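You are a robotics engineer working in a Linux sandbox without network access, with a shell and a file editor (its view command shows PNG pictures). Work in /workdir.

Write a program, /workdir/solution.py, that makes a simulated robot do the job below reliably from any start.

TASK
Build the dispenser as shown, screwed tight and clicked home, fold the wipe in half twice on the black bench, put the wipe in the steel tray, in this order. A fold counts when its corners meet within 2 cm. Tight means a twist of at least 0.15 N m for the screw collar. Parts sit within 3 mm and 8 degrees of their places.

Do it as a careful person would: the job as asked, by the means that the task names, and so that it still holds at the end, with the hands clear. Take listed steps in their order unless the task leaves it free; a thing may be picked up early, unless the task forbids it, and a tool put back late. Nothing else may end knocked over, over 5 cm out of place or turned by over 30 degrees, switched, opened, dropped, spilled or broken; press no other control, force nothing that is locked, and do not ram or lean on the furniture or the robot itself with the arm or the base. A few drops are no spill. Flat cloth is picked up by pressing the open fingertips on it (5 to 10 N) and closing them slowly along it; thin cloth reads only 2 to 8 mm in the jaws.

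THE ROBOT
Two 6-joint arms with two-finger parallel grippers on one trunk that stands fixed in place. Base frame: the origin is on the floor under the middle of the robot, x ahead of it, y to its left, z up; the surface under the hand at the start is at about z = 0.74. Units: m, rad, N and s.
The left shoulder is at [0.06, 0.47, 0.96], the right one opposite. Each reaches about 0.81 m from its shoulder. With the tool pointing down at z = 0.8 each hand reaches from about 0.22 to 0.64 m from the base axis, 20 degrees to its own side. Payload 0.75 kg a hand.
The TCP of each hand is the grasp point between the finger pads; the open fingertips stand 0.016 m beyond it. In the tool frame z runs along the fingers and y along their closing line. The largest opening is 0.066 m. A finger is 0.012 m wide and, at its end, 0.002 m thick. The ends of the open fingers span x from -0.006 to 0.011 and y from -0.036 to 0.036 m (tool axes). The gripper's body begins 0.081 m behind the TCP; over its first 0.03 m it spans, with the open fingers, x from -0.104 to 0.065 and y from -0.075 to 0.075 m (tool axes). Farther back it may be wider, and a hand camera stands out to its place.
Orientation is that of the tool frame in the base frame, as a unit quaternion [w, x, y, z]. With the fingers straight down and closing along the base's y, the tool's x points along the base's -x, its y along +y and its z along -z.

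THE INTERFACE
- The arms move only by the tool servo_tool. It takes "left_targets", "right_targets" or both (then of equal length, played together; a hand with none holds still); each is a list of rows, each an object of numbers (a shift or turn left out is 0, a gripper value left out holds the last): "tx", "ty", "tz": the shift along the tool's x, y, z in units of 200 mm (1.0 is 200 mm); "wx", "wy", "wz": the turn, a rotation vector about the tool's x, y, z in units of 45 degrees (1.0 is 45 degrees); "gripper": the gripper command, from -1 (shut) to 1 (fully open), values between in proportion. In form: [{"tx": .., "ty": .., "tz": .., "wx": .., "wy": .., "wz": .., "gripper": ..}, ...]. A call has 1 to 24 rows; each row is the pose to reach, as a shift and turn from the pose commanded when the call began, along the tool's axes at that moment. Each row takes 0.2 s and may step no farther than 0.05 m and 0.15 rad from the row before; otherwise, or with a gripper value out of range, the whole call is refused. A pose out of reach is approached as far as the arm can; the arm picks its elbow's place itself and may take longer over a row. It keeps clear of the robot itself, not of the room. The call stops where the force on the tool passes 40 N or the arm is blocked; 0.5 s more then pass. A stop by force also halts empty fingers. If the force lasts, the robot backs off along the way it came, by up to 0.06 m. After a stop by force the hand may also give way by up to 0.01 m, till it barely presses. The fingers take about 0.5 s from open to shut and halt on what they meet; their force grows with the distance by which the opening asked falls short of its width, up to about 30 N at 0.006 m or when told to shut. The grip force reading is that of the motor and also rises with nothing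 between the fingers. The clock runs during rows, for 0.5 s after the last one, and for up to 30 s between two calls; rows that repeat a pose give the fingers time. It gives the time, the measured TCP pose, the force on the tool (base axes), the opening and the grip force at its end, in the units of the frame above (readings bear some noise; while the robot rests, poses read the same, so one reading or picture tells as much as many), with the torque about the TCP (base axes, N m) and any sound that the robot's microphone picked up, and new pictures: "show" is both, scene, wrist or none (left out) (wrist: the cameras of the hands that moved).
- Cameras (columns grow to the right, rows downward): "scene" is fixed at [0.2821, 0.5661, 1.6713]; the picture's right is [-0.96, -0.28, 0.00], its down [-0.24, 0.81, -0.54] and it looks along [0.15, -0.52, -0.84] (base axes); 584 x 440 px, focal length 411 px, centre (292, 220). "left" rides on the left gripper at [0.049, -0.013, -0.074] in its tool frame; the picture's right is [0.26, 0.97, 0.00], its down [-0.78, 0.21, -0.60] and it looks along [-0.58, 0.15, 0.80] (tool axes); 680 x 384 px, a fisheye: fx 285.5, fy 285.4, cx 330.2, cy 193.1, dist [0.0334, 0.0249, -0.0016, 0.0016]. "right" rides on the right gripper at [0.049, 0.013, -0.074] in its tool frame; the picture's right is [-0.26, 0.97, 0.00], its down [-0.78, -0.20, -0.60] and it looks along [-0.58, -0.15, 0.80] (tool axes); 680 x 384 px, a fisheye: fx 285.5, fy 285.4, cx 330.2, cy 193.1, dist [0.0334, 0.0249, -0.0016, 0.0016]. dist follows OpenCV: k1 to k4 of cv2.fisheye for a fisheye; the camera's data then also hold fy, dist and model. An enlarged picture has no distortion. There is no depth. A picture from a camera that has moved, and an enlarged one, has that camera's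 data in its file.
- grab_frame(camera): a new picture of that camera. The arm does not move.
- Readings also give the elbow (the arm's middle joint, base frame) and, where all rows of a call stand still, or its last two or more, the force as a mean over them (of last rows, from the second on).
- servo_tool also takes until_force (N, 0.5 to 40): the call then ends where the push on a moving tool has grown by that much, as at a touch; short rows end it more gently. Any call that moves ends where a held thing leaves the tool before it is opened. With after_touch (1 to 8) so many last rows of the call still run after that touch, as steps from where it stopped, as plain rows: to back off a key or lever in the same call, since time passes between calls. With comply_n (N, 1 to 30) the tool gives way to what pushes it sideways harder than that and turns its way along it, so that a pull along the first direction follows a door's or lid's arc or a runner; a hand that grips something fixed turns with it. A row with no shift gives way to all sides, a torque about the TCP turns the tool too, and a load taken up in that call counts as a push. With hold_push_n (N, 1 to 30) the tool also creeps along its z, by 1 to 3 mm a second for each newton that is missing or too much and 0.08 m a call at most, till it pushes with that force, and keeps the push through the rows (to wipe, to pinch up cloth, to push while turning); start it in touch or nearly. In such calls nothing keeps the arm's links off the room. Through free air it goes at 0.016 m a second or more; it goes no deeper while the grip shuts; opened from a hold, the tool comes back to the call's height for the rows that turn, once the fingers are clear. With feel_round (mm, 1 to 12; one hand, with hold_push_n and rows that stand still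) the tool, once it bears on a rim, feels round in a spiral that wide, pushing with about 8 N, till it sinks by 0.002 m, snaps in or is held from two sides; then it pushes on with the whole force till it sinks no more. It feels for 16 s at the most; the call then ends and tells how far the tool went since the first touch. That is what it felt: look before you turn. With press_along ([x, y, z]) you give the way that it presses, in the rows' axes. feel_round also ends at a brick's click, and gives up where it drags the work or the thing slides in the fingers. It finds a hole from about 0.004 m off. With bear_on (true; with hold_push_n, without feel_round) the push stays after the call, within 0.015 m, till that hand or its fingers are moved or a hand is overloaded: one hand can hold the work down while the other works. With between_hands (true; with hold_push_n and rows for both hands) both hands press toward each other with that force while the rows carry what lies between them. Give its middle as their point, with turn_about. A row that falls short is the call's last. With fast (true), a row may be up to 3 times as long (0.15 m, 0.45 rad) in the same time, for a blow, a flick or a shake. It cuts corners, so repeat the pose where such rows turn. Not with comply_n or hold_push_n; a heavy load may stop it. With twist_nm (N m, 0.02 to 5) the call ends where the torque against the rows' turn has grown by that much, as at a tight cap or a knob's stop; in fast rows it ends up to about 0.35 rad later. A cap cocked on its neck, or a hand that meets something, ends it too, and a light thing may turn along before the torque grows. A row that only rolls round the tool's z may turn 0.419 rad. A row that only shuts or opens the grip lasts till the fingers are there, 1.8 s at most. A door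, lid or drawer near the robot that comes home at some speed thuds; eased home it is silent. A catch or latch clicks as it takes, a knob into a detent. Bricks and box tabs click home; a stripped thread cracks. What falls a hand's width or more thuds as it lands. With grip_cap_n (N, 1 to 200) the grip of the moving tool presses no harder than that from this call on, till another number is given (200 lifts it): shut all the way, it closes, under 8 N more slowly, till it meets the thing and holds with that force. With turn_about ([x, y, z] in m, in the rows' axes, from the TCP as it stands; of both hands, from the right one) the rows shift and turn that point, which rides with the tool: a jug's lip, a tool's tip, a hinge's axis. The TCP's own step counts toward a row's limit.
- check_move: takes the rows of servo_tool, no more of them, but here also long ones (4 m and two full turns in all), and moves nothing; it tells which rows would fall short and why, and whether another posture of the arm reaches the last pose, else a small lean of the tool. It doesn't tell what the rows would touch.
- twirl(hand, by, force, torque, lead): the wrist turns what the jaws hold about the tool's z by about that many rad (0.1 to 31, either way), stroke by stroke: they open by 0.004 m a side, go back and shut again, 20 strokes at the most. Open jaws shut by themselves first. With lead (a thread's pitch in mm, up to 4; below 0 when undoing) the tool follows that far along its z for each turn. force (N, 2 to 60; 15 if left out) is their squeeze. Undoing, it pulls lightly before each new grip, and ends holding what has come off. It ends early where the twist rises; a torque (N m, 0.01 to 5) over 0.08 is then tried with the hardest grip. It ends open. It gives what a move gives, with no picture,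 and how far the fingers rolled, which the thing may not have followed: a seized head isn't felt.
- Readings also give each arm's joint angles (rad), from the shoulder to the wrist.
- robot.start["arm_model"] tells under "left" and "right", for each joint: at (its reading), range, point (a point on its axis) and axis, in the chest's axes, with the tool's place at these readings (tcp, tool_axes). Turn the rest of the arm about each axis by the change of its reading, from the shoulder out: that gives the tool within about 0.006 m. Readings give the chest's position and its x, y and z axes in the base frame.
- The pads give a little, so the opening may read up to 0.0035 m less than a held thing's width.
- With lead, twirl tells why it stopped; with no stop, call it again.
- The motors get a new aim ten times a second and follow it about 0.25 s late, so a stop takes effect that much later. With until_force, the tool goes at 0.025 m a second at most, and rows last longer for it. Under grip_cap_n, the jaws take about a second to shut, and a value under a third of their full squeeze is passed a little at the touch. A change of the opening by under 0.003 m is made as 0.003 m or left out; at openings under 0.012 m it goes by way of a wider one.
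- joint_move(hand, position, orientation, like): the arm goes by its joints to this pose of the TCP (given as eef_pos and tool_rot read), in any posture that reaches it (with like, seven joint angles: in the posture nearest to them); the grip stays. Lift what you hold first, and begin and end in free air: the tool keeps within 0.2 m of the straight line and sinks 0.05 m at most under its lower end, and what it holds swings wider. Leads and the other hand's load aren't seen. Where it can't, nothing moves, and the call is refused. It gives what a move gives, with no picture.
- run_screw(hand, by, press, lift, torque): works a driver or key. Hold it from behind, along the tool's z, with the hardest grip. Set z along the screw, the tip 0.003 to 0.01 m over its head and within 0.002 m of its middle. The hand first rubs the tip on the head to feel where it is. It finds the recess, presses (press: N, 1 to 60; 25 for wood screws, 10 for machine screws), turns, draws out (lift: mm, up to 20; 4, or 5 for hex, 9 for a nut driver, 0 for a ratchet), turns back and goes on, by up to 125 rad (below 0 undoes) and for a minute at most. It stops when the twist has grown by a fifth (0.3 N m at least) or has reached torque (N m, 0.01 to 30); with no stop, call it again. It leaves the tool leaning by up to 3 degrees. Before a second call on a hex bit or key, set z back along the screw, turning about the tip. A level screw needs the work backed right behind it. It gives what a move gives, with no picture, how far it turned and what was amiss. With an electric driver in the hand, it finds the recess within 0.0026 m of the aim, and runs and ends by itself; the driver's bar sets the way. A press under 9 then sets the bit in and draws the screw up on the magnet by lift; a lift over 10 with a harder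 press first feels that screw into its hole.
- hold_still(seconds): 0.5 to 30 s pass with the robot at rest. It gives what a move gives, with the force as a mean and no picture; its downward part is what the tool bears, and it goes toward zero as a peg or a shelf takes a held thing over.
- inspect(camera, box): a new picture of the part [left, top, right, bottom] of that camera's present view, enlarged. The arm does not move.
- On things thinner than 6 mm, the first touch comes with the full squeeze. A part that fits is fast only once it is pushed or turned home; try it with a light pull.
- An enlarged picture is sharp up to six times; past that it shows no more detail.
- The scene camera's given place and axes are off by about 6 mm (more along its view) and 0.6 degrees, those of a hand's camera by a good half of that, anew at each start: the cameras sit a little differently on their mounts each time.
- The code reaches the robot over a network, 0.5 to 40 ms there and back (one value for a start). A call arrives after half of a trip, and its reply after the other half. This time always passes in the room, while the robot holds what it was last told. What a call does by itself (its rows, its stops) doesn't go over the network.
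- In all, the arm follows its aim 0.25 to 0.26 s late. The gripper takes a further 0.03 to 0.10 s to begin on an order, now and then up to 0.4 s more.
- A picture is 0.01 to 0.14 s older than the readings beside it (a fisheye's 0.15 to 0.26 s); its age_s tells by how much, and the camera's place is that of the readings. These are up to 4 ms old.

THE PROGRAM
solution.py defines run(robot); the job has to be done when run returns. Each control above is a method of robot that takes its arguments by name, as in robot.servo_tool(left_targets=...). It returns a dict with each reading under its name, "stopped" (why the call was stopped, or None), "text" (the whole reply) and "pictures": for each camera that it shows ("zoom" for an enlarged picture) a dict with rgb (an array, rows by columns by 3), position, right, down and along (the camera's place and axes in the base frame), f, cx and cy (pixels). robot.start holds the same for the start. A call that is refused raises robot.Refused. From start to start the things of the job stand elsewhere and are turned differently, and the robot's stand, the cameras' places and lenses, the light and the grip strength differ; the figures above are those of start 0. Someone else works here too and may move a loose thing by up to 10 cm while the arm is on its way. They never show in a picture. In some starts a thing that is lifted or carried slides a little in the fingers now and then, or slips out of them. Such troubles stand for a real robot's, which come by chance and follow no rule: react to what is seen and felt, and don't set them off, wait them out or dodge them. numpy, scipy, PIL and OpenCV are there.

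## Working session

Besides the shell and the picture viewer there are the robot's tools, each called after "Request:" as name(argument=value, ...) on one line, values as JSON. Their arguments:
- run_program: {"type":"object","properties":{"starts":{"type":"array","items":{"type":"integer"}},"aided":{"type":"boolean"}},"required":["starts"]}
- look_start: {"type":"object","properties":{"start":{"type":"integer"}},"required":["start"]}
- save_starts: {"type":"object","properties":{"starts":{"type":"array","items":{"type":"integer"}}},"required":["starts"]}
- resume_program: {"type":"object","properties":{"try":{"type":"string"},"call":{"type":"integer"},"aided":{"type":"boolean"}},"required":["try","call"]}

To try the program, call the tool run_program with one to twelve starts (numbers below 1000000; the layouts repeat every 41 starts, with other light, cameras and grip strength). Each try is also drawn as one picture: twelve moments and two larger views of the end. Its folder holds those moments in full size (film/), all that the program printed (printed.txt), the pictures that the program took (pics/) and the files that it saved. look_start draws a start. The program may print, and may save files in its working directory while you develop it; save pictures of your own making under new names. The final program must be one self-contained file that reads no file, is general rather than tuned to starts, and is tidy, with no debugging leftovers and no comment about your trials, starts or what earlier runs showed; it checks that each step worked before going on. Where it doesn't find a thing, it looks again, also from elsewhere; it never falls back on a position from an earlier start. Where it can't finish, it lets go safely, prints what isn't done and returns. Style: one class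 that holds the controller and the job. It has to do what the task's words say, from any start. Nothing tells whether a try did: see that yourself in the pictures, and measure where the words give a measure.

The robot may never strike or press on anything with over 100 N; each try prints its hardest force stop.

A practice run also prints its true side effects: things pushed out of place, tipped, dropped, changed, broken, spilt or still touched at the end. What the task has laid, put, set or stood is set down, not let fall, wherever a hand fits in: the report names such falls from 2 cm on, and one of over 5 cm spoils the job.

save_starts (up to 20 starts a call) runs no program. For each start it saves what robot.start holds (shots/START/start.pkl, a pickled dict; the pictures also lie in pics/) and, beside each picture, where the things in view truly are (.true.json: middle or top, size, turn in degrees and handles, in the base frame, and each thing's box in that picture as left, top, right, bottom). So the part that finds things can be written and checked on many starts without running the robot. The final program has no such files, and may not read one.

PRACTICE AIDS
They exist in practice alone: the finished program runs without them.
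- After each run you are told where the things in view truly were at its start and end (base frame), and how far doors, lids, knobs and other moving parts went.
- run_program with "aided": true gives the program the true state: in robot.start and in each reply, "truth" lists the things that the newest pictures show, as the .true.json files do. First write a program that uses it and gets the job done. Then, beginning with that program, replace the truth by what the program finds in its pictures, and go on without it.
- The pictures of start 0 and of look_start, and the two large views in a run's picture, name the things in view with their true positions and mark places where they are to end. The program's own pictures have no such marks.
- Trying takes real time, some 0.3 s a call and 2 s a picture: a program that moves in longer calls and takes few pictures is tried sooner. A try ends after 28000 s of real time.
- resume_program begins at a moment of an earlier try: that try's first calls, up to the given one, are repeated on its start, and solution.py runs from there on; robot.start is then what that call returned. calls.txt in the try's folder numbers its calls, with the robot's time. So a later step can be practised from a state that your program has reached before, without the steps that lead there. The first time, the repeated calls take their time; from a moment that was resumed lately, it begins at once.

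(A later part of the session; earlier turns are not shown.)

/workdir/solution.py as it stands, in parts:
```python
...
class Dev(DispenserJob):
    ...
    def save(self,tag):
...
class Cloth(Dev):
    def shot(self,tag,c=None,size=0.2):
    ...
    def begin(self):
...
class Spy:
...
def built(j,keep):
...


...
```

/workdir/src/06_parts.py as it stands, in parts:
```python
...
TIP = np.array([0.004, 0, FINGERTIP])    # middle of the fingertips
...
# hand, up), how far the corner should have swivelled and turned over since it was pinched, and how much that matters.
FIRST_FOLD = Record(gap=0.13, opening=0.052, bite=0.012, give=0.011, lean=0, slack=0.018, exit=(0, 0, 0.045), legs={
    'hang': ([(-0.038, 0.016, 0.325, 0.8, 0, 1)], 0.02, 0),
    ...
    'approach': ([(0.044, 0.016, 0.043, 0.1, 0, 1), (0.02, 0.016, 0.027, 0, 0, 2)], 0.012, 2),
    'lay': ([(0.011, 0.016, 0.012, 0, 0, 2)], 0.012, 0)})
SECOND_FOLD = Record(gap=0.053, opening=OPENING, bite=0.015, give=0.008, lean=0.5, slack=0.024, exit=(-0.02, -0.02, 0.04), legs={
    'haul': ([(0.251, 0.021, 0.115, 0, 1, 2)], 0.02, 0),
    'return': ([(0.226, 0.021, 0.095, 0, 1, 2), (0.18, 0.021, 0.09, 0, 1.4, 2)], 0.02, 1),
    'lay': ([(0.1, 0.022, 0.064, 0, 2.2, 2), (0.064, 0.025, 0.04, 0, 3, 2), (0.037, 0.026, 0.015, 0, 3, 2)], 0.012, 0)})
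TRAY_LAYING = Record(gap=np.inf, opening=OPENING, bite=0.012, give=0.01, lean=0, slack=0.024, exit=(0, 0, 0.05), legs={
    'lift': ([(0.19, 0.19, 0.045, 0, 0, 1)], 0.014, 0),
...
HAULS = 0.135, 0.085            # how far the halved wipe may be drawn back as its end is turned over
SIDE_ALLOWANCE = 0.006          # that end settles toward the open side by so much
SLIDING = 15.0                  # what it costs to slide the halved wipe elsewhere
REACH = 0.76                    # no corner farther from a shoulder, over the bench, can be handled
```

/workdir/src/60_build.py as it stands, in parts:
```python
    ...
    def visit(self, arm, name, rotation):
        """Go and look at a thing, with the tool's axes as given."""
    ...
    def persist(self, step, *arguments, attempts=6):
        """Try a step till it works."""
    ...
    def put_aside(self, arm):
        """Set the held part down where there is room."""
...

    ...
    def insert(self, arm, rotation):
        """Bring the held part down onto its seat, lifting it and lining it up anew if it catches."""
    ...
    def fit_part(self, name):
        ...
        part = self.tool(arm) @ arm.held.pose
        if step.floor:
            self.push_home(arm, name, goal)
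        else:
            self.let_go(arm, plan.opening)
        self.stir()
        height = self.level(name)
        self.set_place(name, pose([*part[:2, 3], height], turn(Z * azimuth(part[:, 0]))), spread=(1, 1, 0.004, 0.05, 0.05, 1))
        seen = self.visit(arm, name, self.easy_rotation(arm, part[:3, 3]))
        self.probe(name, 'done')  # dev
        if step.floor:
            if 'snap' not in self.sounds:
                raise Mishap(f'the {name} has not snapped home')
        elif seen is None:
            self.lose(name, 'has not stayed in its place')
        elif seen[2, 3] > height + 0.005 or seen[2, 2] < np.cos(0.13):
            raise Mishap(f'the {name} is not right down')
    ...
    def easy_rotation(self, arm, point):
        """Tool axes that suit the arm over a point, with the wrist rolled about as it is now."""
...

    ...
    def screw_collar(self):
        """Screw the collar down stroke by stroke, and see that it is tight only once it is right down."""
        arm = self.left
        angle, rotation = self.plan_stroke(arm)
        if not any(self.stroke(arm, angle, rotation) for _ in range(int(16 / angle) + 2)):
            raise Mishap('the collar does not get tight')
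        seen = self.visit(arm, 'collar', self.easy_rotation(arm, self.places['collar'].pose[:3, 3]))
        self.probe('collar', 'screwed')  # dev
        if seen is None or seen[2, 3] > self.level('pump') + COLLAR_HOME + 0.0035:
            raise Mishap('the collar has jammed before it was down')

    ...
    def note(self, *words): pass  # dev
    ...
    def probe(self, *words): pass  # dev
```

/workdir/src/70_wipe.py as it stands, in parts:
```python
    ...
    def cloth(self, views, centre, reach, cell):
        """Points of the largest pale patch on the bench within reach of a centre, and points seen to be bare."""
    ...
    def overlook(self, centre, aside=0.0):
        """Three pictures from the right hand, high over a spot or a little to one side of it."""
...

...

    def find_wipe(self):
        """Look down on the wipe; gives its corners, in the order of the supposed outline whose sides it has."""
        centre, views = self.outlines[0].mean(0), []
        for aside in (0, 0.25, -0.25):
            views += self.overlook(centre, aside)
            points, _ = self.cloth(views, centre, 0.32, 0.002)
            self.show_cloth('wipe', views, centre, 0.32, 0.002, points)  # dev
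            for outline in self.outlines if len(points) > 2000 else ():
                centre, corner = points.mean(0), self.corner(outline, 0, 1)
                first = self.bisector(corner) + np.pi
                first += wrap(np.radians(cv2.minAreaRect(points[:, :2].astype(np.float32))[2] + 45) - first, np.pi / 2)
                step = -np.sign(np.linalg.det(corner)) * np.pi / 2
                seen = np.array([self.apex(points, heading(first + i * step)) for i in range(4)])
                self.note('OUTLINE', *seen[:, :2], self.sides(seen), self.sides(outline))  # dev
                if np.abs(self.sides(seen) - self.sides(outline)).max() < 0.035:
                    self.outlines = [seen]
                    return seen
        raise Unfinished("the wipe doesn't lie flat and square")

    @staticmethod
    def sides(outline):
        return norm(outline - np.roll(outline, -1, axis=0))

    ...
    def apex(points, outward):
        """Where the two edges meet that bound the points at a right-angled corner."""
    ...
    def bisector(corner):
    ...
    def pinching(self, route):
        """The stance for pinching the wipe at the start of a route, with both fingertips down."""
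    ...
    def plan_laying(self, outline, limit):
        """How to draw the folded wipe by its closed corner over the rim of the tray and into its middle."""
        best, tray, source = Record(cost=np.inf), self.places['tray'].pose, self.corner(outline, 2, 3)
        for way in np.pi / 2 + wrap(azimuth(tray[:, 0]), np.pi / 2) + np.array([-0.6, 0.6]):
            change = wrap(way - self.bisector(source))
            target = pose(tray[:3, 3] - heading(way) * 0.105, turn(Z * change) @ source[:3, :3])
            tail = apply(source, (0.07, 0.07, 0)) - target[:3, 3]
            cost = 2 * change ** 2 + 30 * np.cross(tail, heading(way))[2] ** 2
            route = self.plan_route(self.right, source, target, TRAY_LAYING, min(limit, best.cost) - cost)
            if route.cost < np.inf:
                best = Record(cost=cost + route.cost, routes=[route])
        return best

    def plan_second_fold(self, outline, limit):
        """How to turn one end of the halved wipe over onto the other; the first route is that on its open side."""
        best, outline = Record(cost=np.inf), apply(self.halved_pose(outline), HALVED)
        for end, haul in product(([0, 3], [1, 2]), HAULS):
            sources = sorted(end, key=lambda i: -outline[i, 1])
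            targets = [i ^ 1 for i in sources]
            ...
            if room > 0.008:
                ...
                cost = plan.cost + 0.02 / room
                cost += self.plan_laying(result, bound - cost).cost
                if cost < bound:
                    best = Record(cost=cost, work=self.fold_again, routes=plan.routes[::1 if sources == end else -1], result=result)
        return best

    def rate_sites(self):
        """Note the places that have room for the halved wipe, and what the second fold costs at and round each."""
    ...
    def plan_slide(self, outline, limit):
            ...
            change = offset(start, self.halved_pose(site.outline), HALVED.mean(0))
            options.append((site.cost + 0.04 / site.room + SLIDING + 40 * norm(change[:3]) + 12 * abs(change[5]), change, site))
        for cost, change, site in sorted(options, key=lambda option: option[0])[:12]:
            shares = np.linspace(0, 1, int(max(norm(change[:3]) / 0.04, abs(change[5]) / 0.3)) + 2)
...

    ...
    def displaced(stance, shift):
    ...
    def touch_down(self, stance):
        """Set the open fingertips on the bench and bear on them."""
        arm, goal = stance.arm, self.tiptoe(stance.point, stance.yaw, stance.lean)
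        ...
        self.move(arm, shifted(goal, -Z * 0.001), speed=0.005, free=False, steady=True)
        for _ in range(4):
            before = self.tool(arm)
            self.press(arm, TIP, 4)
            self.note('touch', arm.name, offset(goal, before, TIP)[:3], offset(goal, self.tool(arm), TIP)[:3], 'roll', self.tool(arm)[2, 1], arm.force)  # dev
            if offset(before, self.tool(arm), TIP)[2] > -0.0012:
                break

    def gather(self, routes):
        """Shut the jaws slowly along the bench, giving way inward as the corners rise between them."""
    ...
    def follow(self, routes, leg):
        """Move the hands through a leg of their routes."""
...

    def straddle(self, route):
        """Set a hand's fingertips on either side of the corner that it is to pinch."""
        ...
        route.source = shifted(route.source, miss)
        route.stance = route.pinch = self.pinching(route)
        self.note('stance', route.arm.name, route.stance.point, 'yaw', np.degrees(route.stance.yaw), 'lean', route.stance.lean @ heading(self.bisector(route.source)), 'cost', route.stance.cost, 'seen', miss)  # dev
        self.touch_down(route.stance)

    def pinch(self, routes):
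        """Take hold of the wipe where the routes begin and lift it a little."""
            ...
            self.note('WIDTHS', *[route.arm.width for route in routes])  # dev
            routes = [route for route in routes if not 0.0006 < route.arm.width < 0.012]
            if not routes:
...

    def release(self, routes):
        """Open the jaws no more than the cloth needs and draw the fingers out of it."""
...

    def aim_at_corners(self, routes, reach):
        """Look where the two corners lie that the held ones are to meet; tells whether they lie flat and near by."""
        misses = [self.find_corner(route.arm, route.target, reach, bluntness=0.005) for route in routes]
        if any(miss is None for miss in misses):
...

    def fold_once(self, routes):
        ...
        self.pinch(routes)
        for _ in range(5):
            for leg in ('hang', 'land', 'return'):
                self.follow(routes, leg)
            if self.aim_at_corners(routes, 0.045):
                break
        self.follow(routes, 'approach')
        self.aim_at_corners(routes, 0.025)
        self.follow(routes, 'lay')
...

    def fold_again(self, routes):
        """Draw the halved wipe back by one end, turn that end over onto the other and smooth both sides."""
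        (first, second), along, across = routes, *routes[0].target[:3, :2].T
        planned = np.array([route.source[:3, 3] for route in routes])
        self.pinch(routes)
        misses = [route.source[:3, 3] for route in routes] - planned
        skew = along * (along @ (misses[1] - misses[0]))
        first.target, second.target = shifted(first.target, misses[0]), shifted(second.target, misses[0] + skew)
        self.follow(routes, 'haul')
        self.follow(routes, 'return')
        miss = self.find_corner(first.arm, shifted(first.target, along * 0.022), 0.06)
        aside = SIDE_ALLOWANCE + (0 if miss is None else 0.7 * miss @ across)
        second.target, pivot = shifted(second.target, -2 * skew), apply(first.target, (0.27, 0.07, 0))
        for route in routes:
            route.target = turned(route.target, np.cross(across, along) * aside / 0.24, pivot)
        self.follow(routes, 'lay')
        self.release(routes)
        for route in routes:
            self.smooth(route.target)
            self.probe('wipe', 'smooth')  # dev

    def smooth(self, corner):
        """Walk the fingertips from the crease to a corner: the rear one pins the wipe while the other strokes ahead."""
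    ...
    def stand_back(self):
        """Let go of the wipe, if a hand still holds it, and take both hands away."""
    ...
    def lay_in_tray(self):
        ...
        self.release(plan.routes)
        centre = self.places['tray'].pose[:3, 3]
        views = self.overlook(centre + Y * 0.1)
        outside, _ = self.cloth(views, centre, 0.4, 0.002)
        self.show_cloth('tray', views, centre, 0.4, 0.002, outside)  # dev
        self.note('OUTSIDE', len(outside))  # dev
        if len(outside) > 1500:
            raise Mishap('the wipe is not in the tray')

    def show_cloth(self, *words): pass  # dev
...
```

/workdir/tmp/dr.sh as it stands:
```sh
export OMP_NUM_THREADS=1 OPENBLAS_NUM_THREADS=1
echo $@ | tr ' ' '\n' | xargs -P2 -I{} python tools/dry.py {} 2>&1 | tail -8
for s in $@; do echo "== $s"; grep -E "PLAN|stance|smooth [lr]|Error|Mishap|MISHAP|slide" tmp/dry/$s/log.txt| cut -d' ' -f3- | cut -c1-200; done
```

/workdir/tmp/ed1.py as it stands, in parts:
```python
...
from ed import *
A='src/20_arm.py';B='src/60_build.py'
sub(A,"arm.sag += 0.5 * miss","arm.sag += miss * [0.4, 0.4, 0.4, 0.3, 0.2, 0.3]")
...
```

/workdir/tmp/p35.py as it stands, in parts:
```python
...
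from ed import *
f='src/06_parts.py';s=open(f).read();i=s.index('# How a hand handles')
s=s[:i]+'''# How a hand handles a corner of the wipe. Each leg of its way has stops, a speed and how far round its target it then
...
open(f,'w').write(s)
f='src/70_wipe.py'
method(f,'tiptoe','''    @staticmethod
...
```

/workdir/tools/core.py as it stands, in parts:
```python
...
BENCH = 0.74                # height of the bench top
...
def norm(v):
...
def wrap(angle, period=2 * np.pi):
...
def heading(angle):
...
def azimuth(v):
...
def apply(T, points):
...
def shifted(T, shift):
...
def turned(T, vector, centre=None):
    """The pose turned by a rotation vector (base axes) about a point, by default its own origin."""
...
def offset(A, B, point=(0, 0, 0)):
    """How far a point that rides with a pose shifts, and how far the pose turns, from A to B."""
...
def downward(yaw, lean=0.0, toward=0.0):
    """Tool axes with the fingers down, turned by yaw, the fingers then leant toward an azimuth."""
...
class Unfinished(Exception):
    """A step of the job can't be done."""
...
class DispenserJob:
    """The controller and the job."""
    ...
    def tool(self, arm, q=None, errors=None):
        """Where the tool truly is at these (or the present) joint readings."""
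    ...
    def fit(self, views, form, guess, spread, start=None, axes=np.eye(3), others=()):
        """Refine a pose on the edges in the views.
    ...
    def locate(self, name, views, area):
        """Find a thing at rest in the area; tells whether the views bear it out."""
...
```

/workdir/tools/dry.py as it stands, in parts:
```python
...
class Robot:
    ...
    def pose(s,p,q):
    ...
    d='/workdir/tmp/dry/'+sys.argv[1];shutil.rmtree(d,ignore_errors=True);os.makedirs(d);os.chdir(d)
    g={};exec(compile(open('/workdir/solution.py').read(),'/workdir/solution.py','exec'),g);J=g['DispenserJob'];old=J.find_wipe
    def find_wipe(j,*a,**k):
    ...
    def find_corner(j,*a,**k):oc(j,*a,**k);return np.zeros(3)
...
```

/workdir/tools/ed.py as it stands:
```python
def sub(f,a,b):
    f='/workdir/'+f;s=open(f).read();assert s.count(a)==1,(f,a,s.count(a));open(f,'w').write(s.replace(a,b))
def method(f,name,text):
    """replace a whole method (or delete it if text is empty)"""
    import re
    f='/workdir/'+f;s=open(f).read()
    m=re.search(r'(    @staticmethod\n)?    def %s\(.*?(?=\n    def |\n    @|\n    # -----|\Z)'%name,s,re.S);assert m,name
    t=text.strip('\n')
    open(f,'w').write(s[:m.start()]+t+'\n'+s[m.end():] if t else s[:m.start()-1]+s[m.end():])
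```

```bash
cd /workdir && cp src/70_wipe.py tmp/70_wipe_036.py && cp src/06_parts.py tmp/06_parts_036.py && cat > tmp/edit37.py <<'EOF'
import sys
sys.path.insert(0,'tools')
from ed import sub,method
W='src/70_wipe.py';P='src/06_parts.py';B='src/60_build.py'
sub(P,"FIRST_FOLD = Record(gap=0.13, opening=0.052, bite=0.012, give=0.011, lean=0,","FIRST_FOLD = Record(gap=0.13, opening=0.058, bite=0.0135, give=0.009, firm=0.00135, lean=0,")
sub(P,"'lay': ([(0.011, 0.016, 0.012, 0, 0, 2)]","'lay': ([(0.0135, 0.016, 0.012, 0, 0, 2)]")
sub(P,"bite=0.015, give=0.008, lean=0.5,","bite=0.018, give=0, firm=0.00165, lean=0.5,")
sub(P,"(0.064, 0.025, 0.04, 0, 3, 2), (0.037, 0.026, 0.015, 0, 3, 2)","(0.067, 0.025, 0.04, 0, 3, 2), (0.0405, 0.026, 0.015, 0, 3, 2)")
sub(P,"bite=0.012, give=0.01, lean=0,","bite=0.012, give=0.01, firm=0.001, lean=0,")
sub(P,"SIDE_ALLOWANCE = 0.006          # that end settles toward the open side by so much\n","")
method(W,'find_wipe','''
    def find_wipe(self):
        """Look down on the wipe; gives its corners, in the order of the supposed outline whose sides it has."""
        centre, views = self.outlines[0].mean(0), []
        for aside in (0, 0.25, -0.25):
            views += self.overlook(centre, aside)
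            points, bare = self.cloth(views, centre, 0.32, 0.002)
            self.show_cloth('wipe', views, centre, 0.32, 0.002, points)  # dev
            for outline in self.outlines if len(points) > 2000 else ():
                centre, corner = points.mean(0), self.corner(outline, 0, 1)
                first = self.bisector(corner) + np.pi
                first += wrap(np.radians(cv2.minAreaRect(points[:, :2].astype(np.float32))[2] + 45) - first, np.pi / 2)
                ways = first - np.sign(np.linalg.det(corner)) * np.arange(4) * np.pi / 2
                seen = np.array([self.apex(points, heading(way)) for way in ways])
                beside = np.vstack([seen + 0.012 * heading(ways + side) for side in (-np.pi / 2, np.pi / 2)])
                whole = cKDTree(bare).query(beside)[0].max() < 0.005
                self.note('OUTLINE', *seen[:, :2], self.sides(seen), self.sides(outline), whole)  # dev
                if np.abs(self.sides(seen) - self.sides(outline)).max() < 0.035 and (whole or aside < 0):
                    self.outlines = [seen]
                    return seen
        raise Unfinished("the wipe doesn't lie flat and square")
''')
sub(W,"target = pose(tray[:3, 3] - heading(way) * 0.105,","target = pose(tray[:3, 3] - heading(way) * 0.105 - Y * 0.008,")
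sub(W,"cost += self.plan_laying(result, bound - cost).cost","cost += self.plan_laying(result + Y * 0.025, bound - cost).cost")
sub(W,"""            options.append((site.cost + 0.04 / site.room + SLIDING + 40 * norm(change[:3]) + 12 * abs(change[5]), change, site))
""","""            length = 40 * norm(change[:3]) + 12 * abs(change[5])
            if length > 0.8:
                options.append((site.cost + 0.04 / site.room + SLIDING + length, change, site))
""")
sub(W,'''        """Set the open fingertips on the bench and bear on them."""''','''        """Set the open fingertips on the bench and bear on them; gives how far they have strayed as they landed."""''')
sub(W,"""            if offset(before, self.tool(arm), TIP)[2] > -0.0012:
                break
""","""            if offset(before, self.tool(arm), TIP)[2] > -0.0012:
                break
        return offset(goal, self.tool(arm), TIP)[:3] * [1, 1, 0]
""")
sub(W,"def straddle(self, route):","def straddle(self, route, deeper):")
sub(W,"route.stance = route.pinch = self.pinching(route)\n","route.stance = route.pinch = self.displaced(self.pinching(route), route.source[:3, :3] @ (X + Y) * deeper)\n")
sub(W,"""        self.touch_down(route.stance)
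""","""        stray = self.touch_down(route.stance)
        if norm(stray) > 0.0022:
            self.touch_down(self.displaced(route.stance, -0.8 * stray))
""")
sub(W,"""        for _ in range(4):
            for route in routes:
                self.straddle(route)
""","""        for attempt in range(5):
            for route in routes:
                self.straddle(route, 0.0015 * min(attempt, 2))
""")
sub(W,"routes = [route for route in routes if not 0.0006 < route.arm.width < 0.012]","routes = [route for route in routes if not (route.style.firm if attempt < 2 else 0.0006) < route.arm.width < 0.012]")
sub(W,"def aim_at_corners(self, routes, reach):","def aim_at_corners(self, routes, reach, bluntness):")
sub(W,"route.target, reach, bluntness=0.005) for","route.target, reach, bluntness) for")
sub(W,"""        for _ in range(5):
            for leg in ('hang', 'land', 'return'):
                self.follow(routes, leg)
            if self.aim_at_corners(routes, 0.045):
""","""        for attempt in range(4):
            for leg in ('hang', 'land', 'return'):
                self.follow(routes, leg)
            if self.aim_at_corners(routes, 0.045 + 0.01 * attempt, 0.005 + 0.003 * attempt):
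""")
sub(W,"self.aim_at_corners(routes, 0.025)","self.aim_at_corners(routes, 0.03, 0.008)")
method(W,'fold_again','''
    def fold_again(self, routes):
        """Draw the halved wipe back by one end, turn that end over onto the other and smooth the open side."""
        (first, second), along, across = routes, *routes[0].target[:3, :2].T
        planned = np.array([route.source[:3, 3] for route in routes])
        self.pinch(routes)
        misses = [route.source[:3, 3] for route in routes] - planned
        skew = along * (along @ (misses[1] - misses[0]))
        first.target, second.target = shifted(first.target, misses[0]), shifted(second.target, misses[0] + skew)
        self.follow(routes, 'haul')
        self.follow(routes, 'return')
        miss = self.find_corner(first.arm, shifted(first.target, along * 0.022), 0.06)
        ahead, aside = (0, 0) if miss is None else (0.82 * miss @ along, 0.54 * miss @ across)
        second.target, pivot = shifted(second.target, -2 * skew), apply(first.target, (0.27, 0.07, 0))
        for route in routes:
            overhang = 8.8 * (np.clip(route.arm.width, 0.0015, 0.0028) - 0.0023)    # a thicker pinch holds more of the corner
            route.target = shifted(turned(route.target, np.cross(across, along) * aside / 0.24, pivot), along * (ahead + overhang))
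        self.follow(routes, 'lay')
        self.release(routes)
        self.smooth(first.target)
        self.probe('wipe', 'smooth')  # dev
''')
sub(W,"""        centre = self.places['tray'].pose[:3, 3]
        views = self.overlook(centre + Y * 0.1)
        outside, _ = self.cloth(views, centre, 0.4, 0.002)
        self.show_cloth('tray', views, centre, 0.4, 0.002, outside)  # dev
""","""        centre = self.places['tray'].pose[:3, 3]
        views = self.overlook(centre + Y * 0.1)
        self.locate('tray', views, (centre, 0.13))
        outside, _ = self.cloth(views, centre + Y * 0.1, 0.24, 0.002)
        self.show_cloth('tray', views, centre + Y * 0.1, 0.24, 0.002, outside)  # dev
""")
# assembly: second look
sub(B,"seen = self.visit(arm, name, self.easy_rotation(arm, part[:3, 3]))","seen = self.check_fitted(arm, name)")
sub(B,"seen = self.visit(arm, 'collar', self.easy_rotation(arm, self.places['collar'].pose[:3, 3]))","seen = self.check_fitted(arm, 'collar')")
method(B,'easy_rotation','''
    def check_fitted(self, arm, name):
        """Look at a part that has been put in its place, from other sides too if it doesn't show; gives its pose or None."""
        way, roll = (self.places[name].pose[:3, 3] - arm.shoulder)[:2], np.clip(arm.q[5], -2.3, 2.3)
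        for back in (0, 0.7, 1.4):
            yaw, lean = azimuth(way) - roll + back * np.sign(roll), np.clip((norm(way) - 0.42) * 2.4, -0.3, 0.6)
            seen = self.visit(arm, name, downward(yaw, lean, azimuth(way)))
            if seen is not None:
                break
        return seen
''')
EOF
python tmp/edit37.py && cat > src/80_job.py <<'EOF'

    # ------------------------------------------------------------------ the job

    def fold_twice(self):
        self.stand_back()
        self.outlines = [np.array([[*self.places[f'corner {i}'].pose[:2, 3], BENCH] for i in range(4)])]
        self.persist(self.find_tray, attempts=2)
        self.rate_sites()
        self.persist(self.fold_wipe, attempts=3)

    def give_up(self):
        """Set down what the hands still hold and take them away."""
        try:
            if self.left.held:
                self.put_aside(self.left)
        except Mishap as mishap:
            print(f'While letting go, {mishap}.')
        self.stand_back()

    def work(self):
        steps = [('look over the bench', self.survey), ('build the dispenser', self.build_dispenser),
                 ('fold the wipe twice', self.fold_twice),
                 ('put the wipe in the tray', lambda: self.persist(self.lay_in_tray, attempts=3))]
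        try:
            while steps:
                steps[0][1]()
                print(f'Done: {steps.pop(0)[0]}.')
        except (Unfinished, self.robot.Refused) as trouble:
            print(f"Not done: {', '.join(name for name, _ in steps)}, because {trouble}.")
        self.give_up()
EOF
cat > src/90_run.py <<'EOF'


def run(robot):
    DispenserJob(robot).work()
EOF
cat tools/dry.py | head -80
```

```text
"""Run solution.py against a crude stand-in robot, to catch coding slips."""
import sys,os,pickle,runpy,numpy as np,copy,shutil
from scipy.spatial.transform import Rotation as R
class Robot:
    class Refused(Exception):pass
    def __init__(s,n):
        s.start=pickle.load(open(f'/workdir/shots/{n}/start.pkl','rb'));s.st={k:v for k,v in s.start.items() if k!='pictures'}
        import json,glob
        t=json.load(open(glob.glob(f'/workdir/shots/{n}/pics/*scene*.true.json')[0]));s.truth=s.start['truth']=t if isinstance(t,list) else t.get('things',t.get('truth'))
        s.T={a:s.pose(s.st[a+'_eef_pos'],s.st[a+'_tool_rot']) for a in('left','right')};s.T0=copy.deepcopy(s.T)
    def pose(s,p,q):
        T=np.eye(4);T[:3,3]=p;T[:3,:3]=R.from_quat([*q[1:],q[0]]).as_matrix();return T
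    def reply(s,**more):
        for a,T in s.T.items():
            q=R.from_matrix(T[:3,:3]).as_quat();s.st[a+'_eef_pos']=T[:3,3].tolist();s.st[a+'_tool_rot']=[q[3],*q[:3]]
        return dict(s.st,stopped=None,text='',truth=s.truth,**more)
    def servo_tool(s,left_targets=None,right_targets=None,**o):
        if left_targets and right_targets:assert len(left_targets)==len(right_targets)
        for a,rows in(('left',left_targets),('right',right_targets)):
            if not rows:continue
            assert len(rows)<=24;last=np.eye(4)
            for r in rows:
                S=np.eye(4);S[:3,3]=[r.get(k,0)*.2 for k in('tx','ty','tz')];S[:3,:3]=R.from_rotvec([r.get(k,0)*np.pi/4 for k in('wx','wy','wz')]).as_matrix()
                D=np.linalg.inv(last)@S;last=S
                if max(np.linalg.norm(D[:3,3])/.05,R.from_matrix(D[:3,:3]).magnitude()/.15)>(3 if o.get('fast') else 1):raise s.Refused('long row')
                if 'gripper' in r:s.st[a+'_grip_width']=max(0.002,(r['gripper']+1)*.033)
            s.T[a]=s.T[a]@last
        s.st['clock']+=0.5+0.2*len(left_targets or right_targets)
        return s.reply()
    def hold_still(s,seconds):s.st['clock']+=seconds;return s.reply()
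    def joint_move(s,hand,position,orientation,like):s.T[hand]=s.pose(position,orientation);return s.reply()
    def pic(s,c):
        p=dict(s.start['pictures'][c])
        if c in s.T:
            D=s.T[c]@np.linalg.inv(s.T0[c]);p['position']=D[:3,:3]@p['position']+D[:3,3]
            for k in('right','down','along'):p[k]=D[:3,:3]@p[k]
        return p
    def grab_frame(s,camera):return s.reply(pictures={camera:s.pic(camera)})
    def inspect(s,camera,box):return s.reply(pictures={'zoom':s.pic(camera)})
if __name__=='__main__':
    d='/workdir/tmp/dry/'+sys.argv[1];shutil.rmtree(d,ignore_errors=True);os.makedirs(d);os.chdir(d)
    g={};exec(compile(open('/workdir/solution.py').read(),'/workdir/solution.py','exec'),g);J=g['DispenserJob'];old=J.find_wipe
    def find_wipe(j,*a,**k):
        w=j.outlines[0].copy()
        try:old(j,*a,**k)
        except g['Unfinished']:pass
        j.outlines=[w];return w
    J.find_wipe=find_wipe;oc=J.find_corner;ot=J.find_tray
    def find_corner(j,*a,**k):oc(j,*a,**k);return np.zeros(3)
    def find_tray(j):
        t=j.places['tray']
        try:ot(j)
        except g['Mishap']:pass
        j.places['tray']=t;j.map_room()
    J.find_corner=find_corner;J.find_tray=find_tray
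    g['run'](Robot(int(sys.argv[1])))
```

```bash
cd /workdir && cat > tools/build.py <<'EOF'
import sys,glob,re
s=''.join(open(f).read() for f in sorted(glob.glob('/workdir/src/*.py')))
open('/workdir/tools/core.py','w').write(s)
if len(sys.argv)==1:
    s=''.join(l for l in s.splitlines(True) if not l.rstrip().endswith('# dev'))
    s=re.sub(r'\n\n\n+(    )',r'\n\n\1',s)
for d in sys.argv[1:]: s+='\n\n'+open(f'/workdir/dev/{d}.py').read()
open('/workdir/solution.py','w').write(s)
compile(s,'solution.py','exec')
EOF
cat > dev/full1.py <<'EOF'
def survey(j):
    w=[t for t in j.robot.start['truth'] if t['name']=='wipe'][0];j.wc=np.array(w['centre']);own=j.own=np.array(w['own_corners'])
    DispenserJob.survey(j);j.note('errors',j.left.errors,j.right.errors);j.save('survey')
    j.wipe=np.array([j.places[f'corner {i}'].pose[:3,3] for i in range(4)]);j.wipe[:,2]=BENCH
    j.gauge=(j.wipe.mean(0)-own.mean(0))*[1,1,0];j.note('GAUGE',j.gauge)
Cloth.survey=survey
def trace(j,tag,view,form,fit,guess,others=()):
    if fit.support<0.6:return Dev.trace(j,tag,view,form,fit,guess,others)
    j.note(tag,'sup %.2f n %d'%(fit.support,fit.count),offset(guess,fit.pose,form.middle),'at',apply(fit.pose,form.middle))
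Cloth.trace=trace
probe2=Cloth.probe
def probe3(j,name,tag):
    if tag not in('turn','pressed','tight'):probe2(j,name,tag)
Cloth.probe=probe3
def main(j,robot):
    j.robot=Spy(robot,j);j.work();j.shot('end',j.wc,0.13);j.probe('cover','end')
EOF
cat > dev/cloth19.py <<'EOF'
def main(j,robot):
    j.robot=Spy(robot,j);j.begin();built(j,j.layout not in(11,13,14,47,12))
    j.survey=j.build_dispenser=lambda:None
    j.work();j.shot('end',j.wc,0.13)
EOF
python tools/build.py cache util cloth_util spy2 cloth19 && time bash tmp/dr.sh 19 1
```

```text
Trying again: the wipe is not in the tray.
Not done: put the wipe in the tray, because the wipe is not in the tray.
Done: look over the bench.
Done: build the dispenser.
Done: fold the wipe twice.
Trying again: the wipe is not in the tray.
Trying again: the wipe is not in the tray.
Not done: put the wipe in the tray, because the wipe is not in the tray.
== 19
PLAN 1 29.0 l3.2 r0.8 ((564 147 0) (350 -67 0) (452 -170 0) (666 45 0))
stance left [0.384 0.085 0.74 ] yaw -44.7057 lean 0.0000 cost 0.4551 seen [0. 0. 0.]
stance right [ 0.387 -0.191  0.74 ] yaw 45.3105 lean -0.0500 cost 0.4638 seen [0. 0. 0.]
stances hang ((0 bend 30 6 yaw -136 53 11)) ((0 bend 6 21 yaw 45 -11 32))
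stances land ((1 bend 55 6 yaw -136 95 11)) ((0 bend 0 15 yaw 45 0 21))
stances return ((1 bend 43 6 yaw -125 74 11) (-3 bend 24 6 yaw -142 42 0)) ((0 bend 1 15 yaw 34 0 21) (-4 bend 47 2 yaw 21 -85 0))
stances approach ((1 bend 24 0 yaw -96 42 0) (-4 bend 18 6 yaw -90 32 -11)) ((0 bend 4 8 yaw 5 -11 11) (-4 bend 8 8 yaw 0 11 11))
stances lay ((1 bend 14 11 yaw -76 21 -21)) ((0 bend 2 2 yaw 0 0 0))
PLAN 2 22.0 l7.7 r11.8 ((468 52 0) (571 -51 0) (464 -158 0) (361 -55 0))
stance left [ 0.378 -0.067  0.74 ] yaw -11.4592 lean 0.6370 cost 1.7182 seen [0. 0. 0.]
stance right [ 0.455 -0.144  0.74 ] yaw 90.0000 lean 0.6000 cost 0.5224 seen [0. 0. 0.]
stances haul ((147 bend 10 30 yaw -31 106 64)) ((0 bend 5 1 yaw 77 42 42))
stances return ((0 bend 1 1 yaw 4 53 53) (-1 bend 63 1 yaw 5 -21 64)) ((0 bend 9 4 yaw 74 32 53) (1 bend 27 4 yaw 63 32 53))
stances lay ((1 bend 27 19 yaw 45 85 85) (5 bend 59 63 yaw 80 64 64) (6 bend 57 75 yaw 91 42 64)) ((5 bend 56 35 yaw 13 -11 74) (9 bend 41 91 yaw -45 -32 74) (11 bend 46 103 yaw -45 -32 53))
smooth left 0.7670 [ 282.8 -282.8   -0. ]
PLAN 3 1.7 r0.6 
stance right [ 0.467 -0.141  0.74 ] yaw -90.0000 lean 0.1000 cost 0.4331 seen [0. 0. 0.]
stances lift ((1 bend 31 6 yaw -57 62 -4))
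stances lay ((0 bend 4 2 yaw -56 15 3) (0 bend 4 2 yaw -56 15 3) (0 bend 4 4 yaw -56 0 0))
MISHAP the wipe is not in the tray
PLAN 3 1.7 r0.6 
stance right [ 0.467 -0.141  0.74 ] yaw -90.0000 lean 0.1000 cost 0.4331 seen [0. 0. 0.]
stances lift ((1 bend 31 6 yaw -57 62 -4))
stances lay ((0 bend 4 2 yaw -56 15 3) (0 bend 4 2 yaw -56 15 3) (0 bend 4 4 yaw -56 0 0))
MISHAP the wipe is not in the tray
PLAN 3 1.7 r0.6 
stance right [ 0.467 -0.141  0.74 ] yaw -90.0000 lean 0.1000 cost 0.4331 seen [0. 0. 0.]
stances lift ((1 bend 31 6 yaw -57 62 -4))
stances lay ((0 bend 4 2 yaw -56 15 3) (0 bend 4 2 yaw -56 15 3) (0 bend 4 4 yaw -56 0 0))
MISHAP the wipe is not in the tray
== 1
PLAN 1 39.5 l1.3 r2.3 ((306 -38 0) (569 -190 0) (641 -64 0) (379 87 0))
stance left [0.302 0.099 0.74 ] yaw -47.9908 lean -0.1000 cost 0.4316 seen [0. 0. 0.]
stance right [ 0.29  -0.174  0.74 ] yaw 41.9054 lean -0.1000 cost 0.4316 seen [0. 0. 0.]
stances hang ((1 bend 26 30 yaw -30 -44 43)) ((0 bend 27 11 yaw 151 46 10))
stances land ((0 bend 4 13 yaw -32 8 13)) ((1 bend 50 3 yaw 153 87 -1))
stances return ((0 bend 5 13 yaw -20 8 13) (-4 bend 48 3 yaw -6 -87 -1)) ((1 bend 39 7 yaw 141 67 4) (-3 bend 28 4 yaw 157 46 10))
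stances approach ((0 bend 4 9 yaw 9 -13 8) (-4 bend 8 12 yaw 14 8 13)) ((0 bend 23 5 yaw 111 33 2) (-4 bend 12 8 yaw 104 13 8))
stances lay ((0 bend 3 8 yaw 15 -13 8)) ((0 bend 16 1 yaw 105 20 -5))
PLAN 2 32.2 r7.8 l9.1 ((452 -122 0) (524 3 0) (393 79 0) (321 -47 0))
stance right [ 0.333 -0.038  0.74 ] yaw 15.0000 lean 0.6000 cost 0.6067 seen [0. 0. 0.]
stance left [0.388 0.057 0.74 ] yaw -75.0000 lean 0.8500 cost 1.1458 seen [0. 0. 0.]
stances haul ((0 bend 7 4 yaw 3 63 50)) ((1 bend 18 7 yaw -53 -10 46))
stances return ((0 bend 1 7 yaw 1 50 57) (0 bend 78 2 yaw 6 -44 43)) ((0 bend 3 5 yaw -58 24 48) (0 bend 13 5 yaw -47 37 56))
stances lay ((1 bend 35 7 yaw -20 91 68) (6 bend 71 61 yaw -63 63 50) (7 bend 86 53 yaw -49 56 37)) ((3 bend 43 25 yaw -6 9 74) (6 bend 35 74 yaw 55 -12 80) (8 bend 45 83 yaw 52 -17 59))
smooth right 0.4641 [50.  86.6  0. ]
PLAN 3 14.0 r2.2 
stance right [0.4   0.057 0.74 ] yaw -75.0000 lean -0.5000 cost 1.8147 seen [0. 0. 0.]
stances lift ((186 bend 53 6 yaw -1 94 -14))
stances lay ((0 bend 5 8 yaw 56 -27 -20) (0 bend 6 1 yaw 54 -24 -35) (0 bend 2 1 yaw 55 -39 -37))
MISHAP the wipe is not in the tray
PLAN 3 14.0 r2.2 
stance right [0.4   0.057 0.74 ] yaw -75.0000 lean -0.5000 cost 1.8147 seen [0. 0. 0.]
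stances lift ((186 bend 53 6 yaw -1 94 -14))
stances lay ((0 bend 5 8 yaw 56 -27 -20) (0 bend 6 1 yaw 54 -24 -35) (0 bend 2 1 yaw 55 -39 -37))
MISHAP the wipe is not in the tray
PLAN 3 14.0 r2.2 
stance right [0.4   0.057 0.74 ] yaw -75.0000 lean -0.5000 cost 1.8147 seen [0. 0. 0.]
stances lift ((186 bend 53 6 yaw -1 94 -14))
stances lay ((0 bend 5 8 yaw 56 -27 -20) (0 bend 6 1 yaw 54 -24 -35) (0 bend 2 1 yaw 55 -39 -37))
MISHAP the wipe is not in the tray
real	1m16.369s
user	2m16.761s
sys	0m1.354s
```

```bash
cd /workdir && sed -i 's/give_up/withdraw/' src/80_job.py && python tools/build.py util cloth_util spy2 full1
```

```text
(no output)
```

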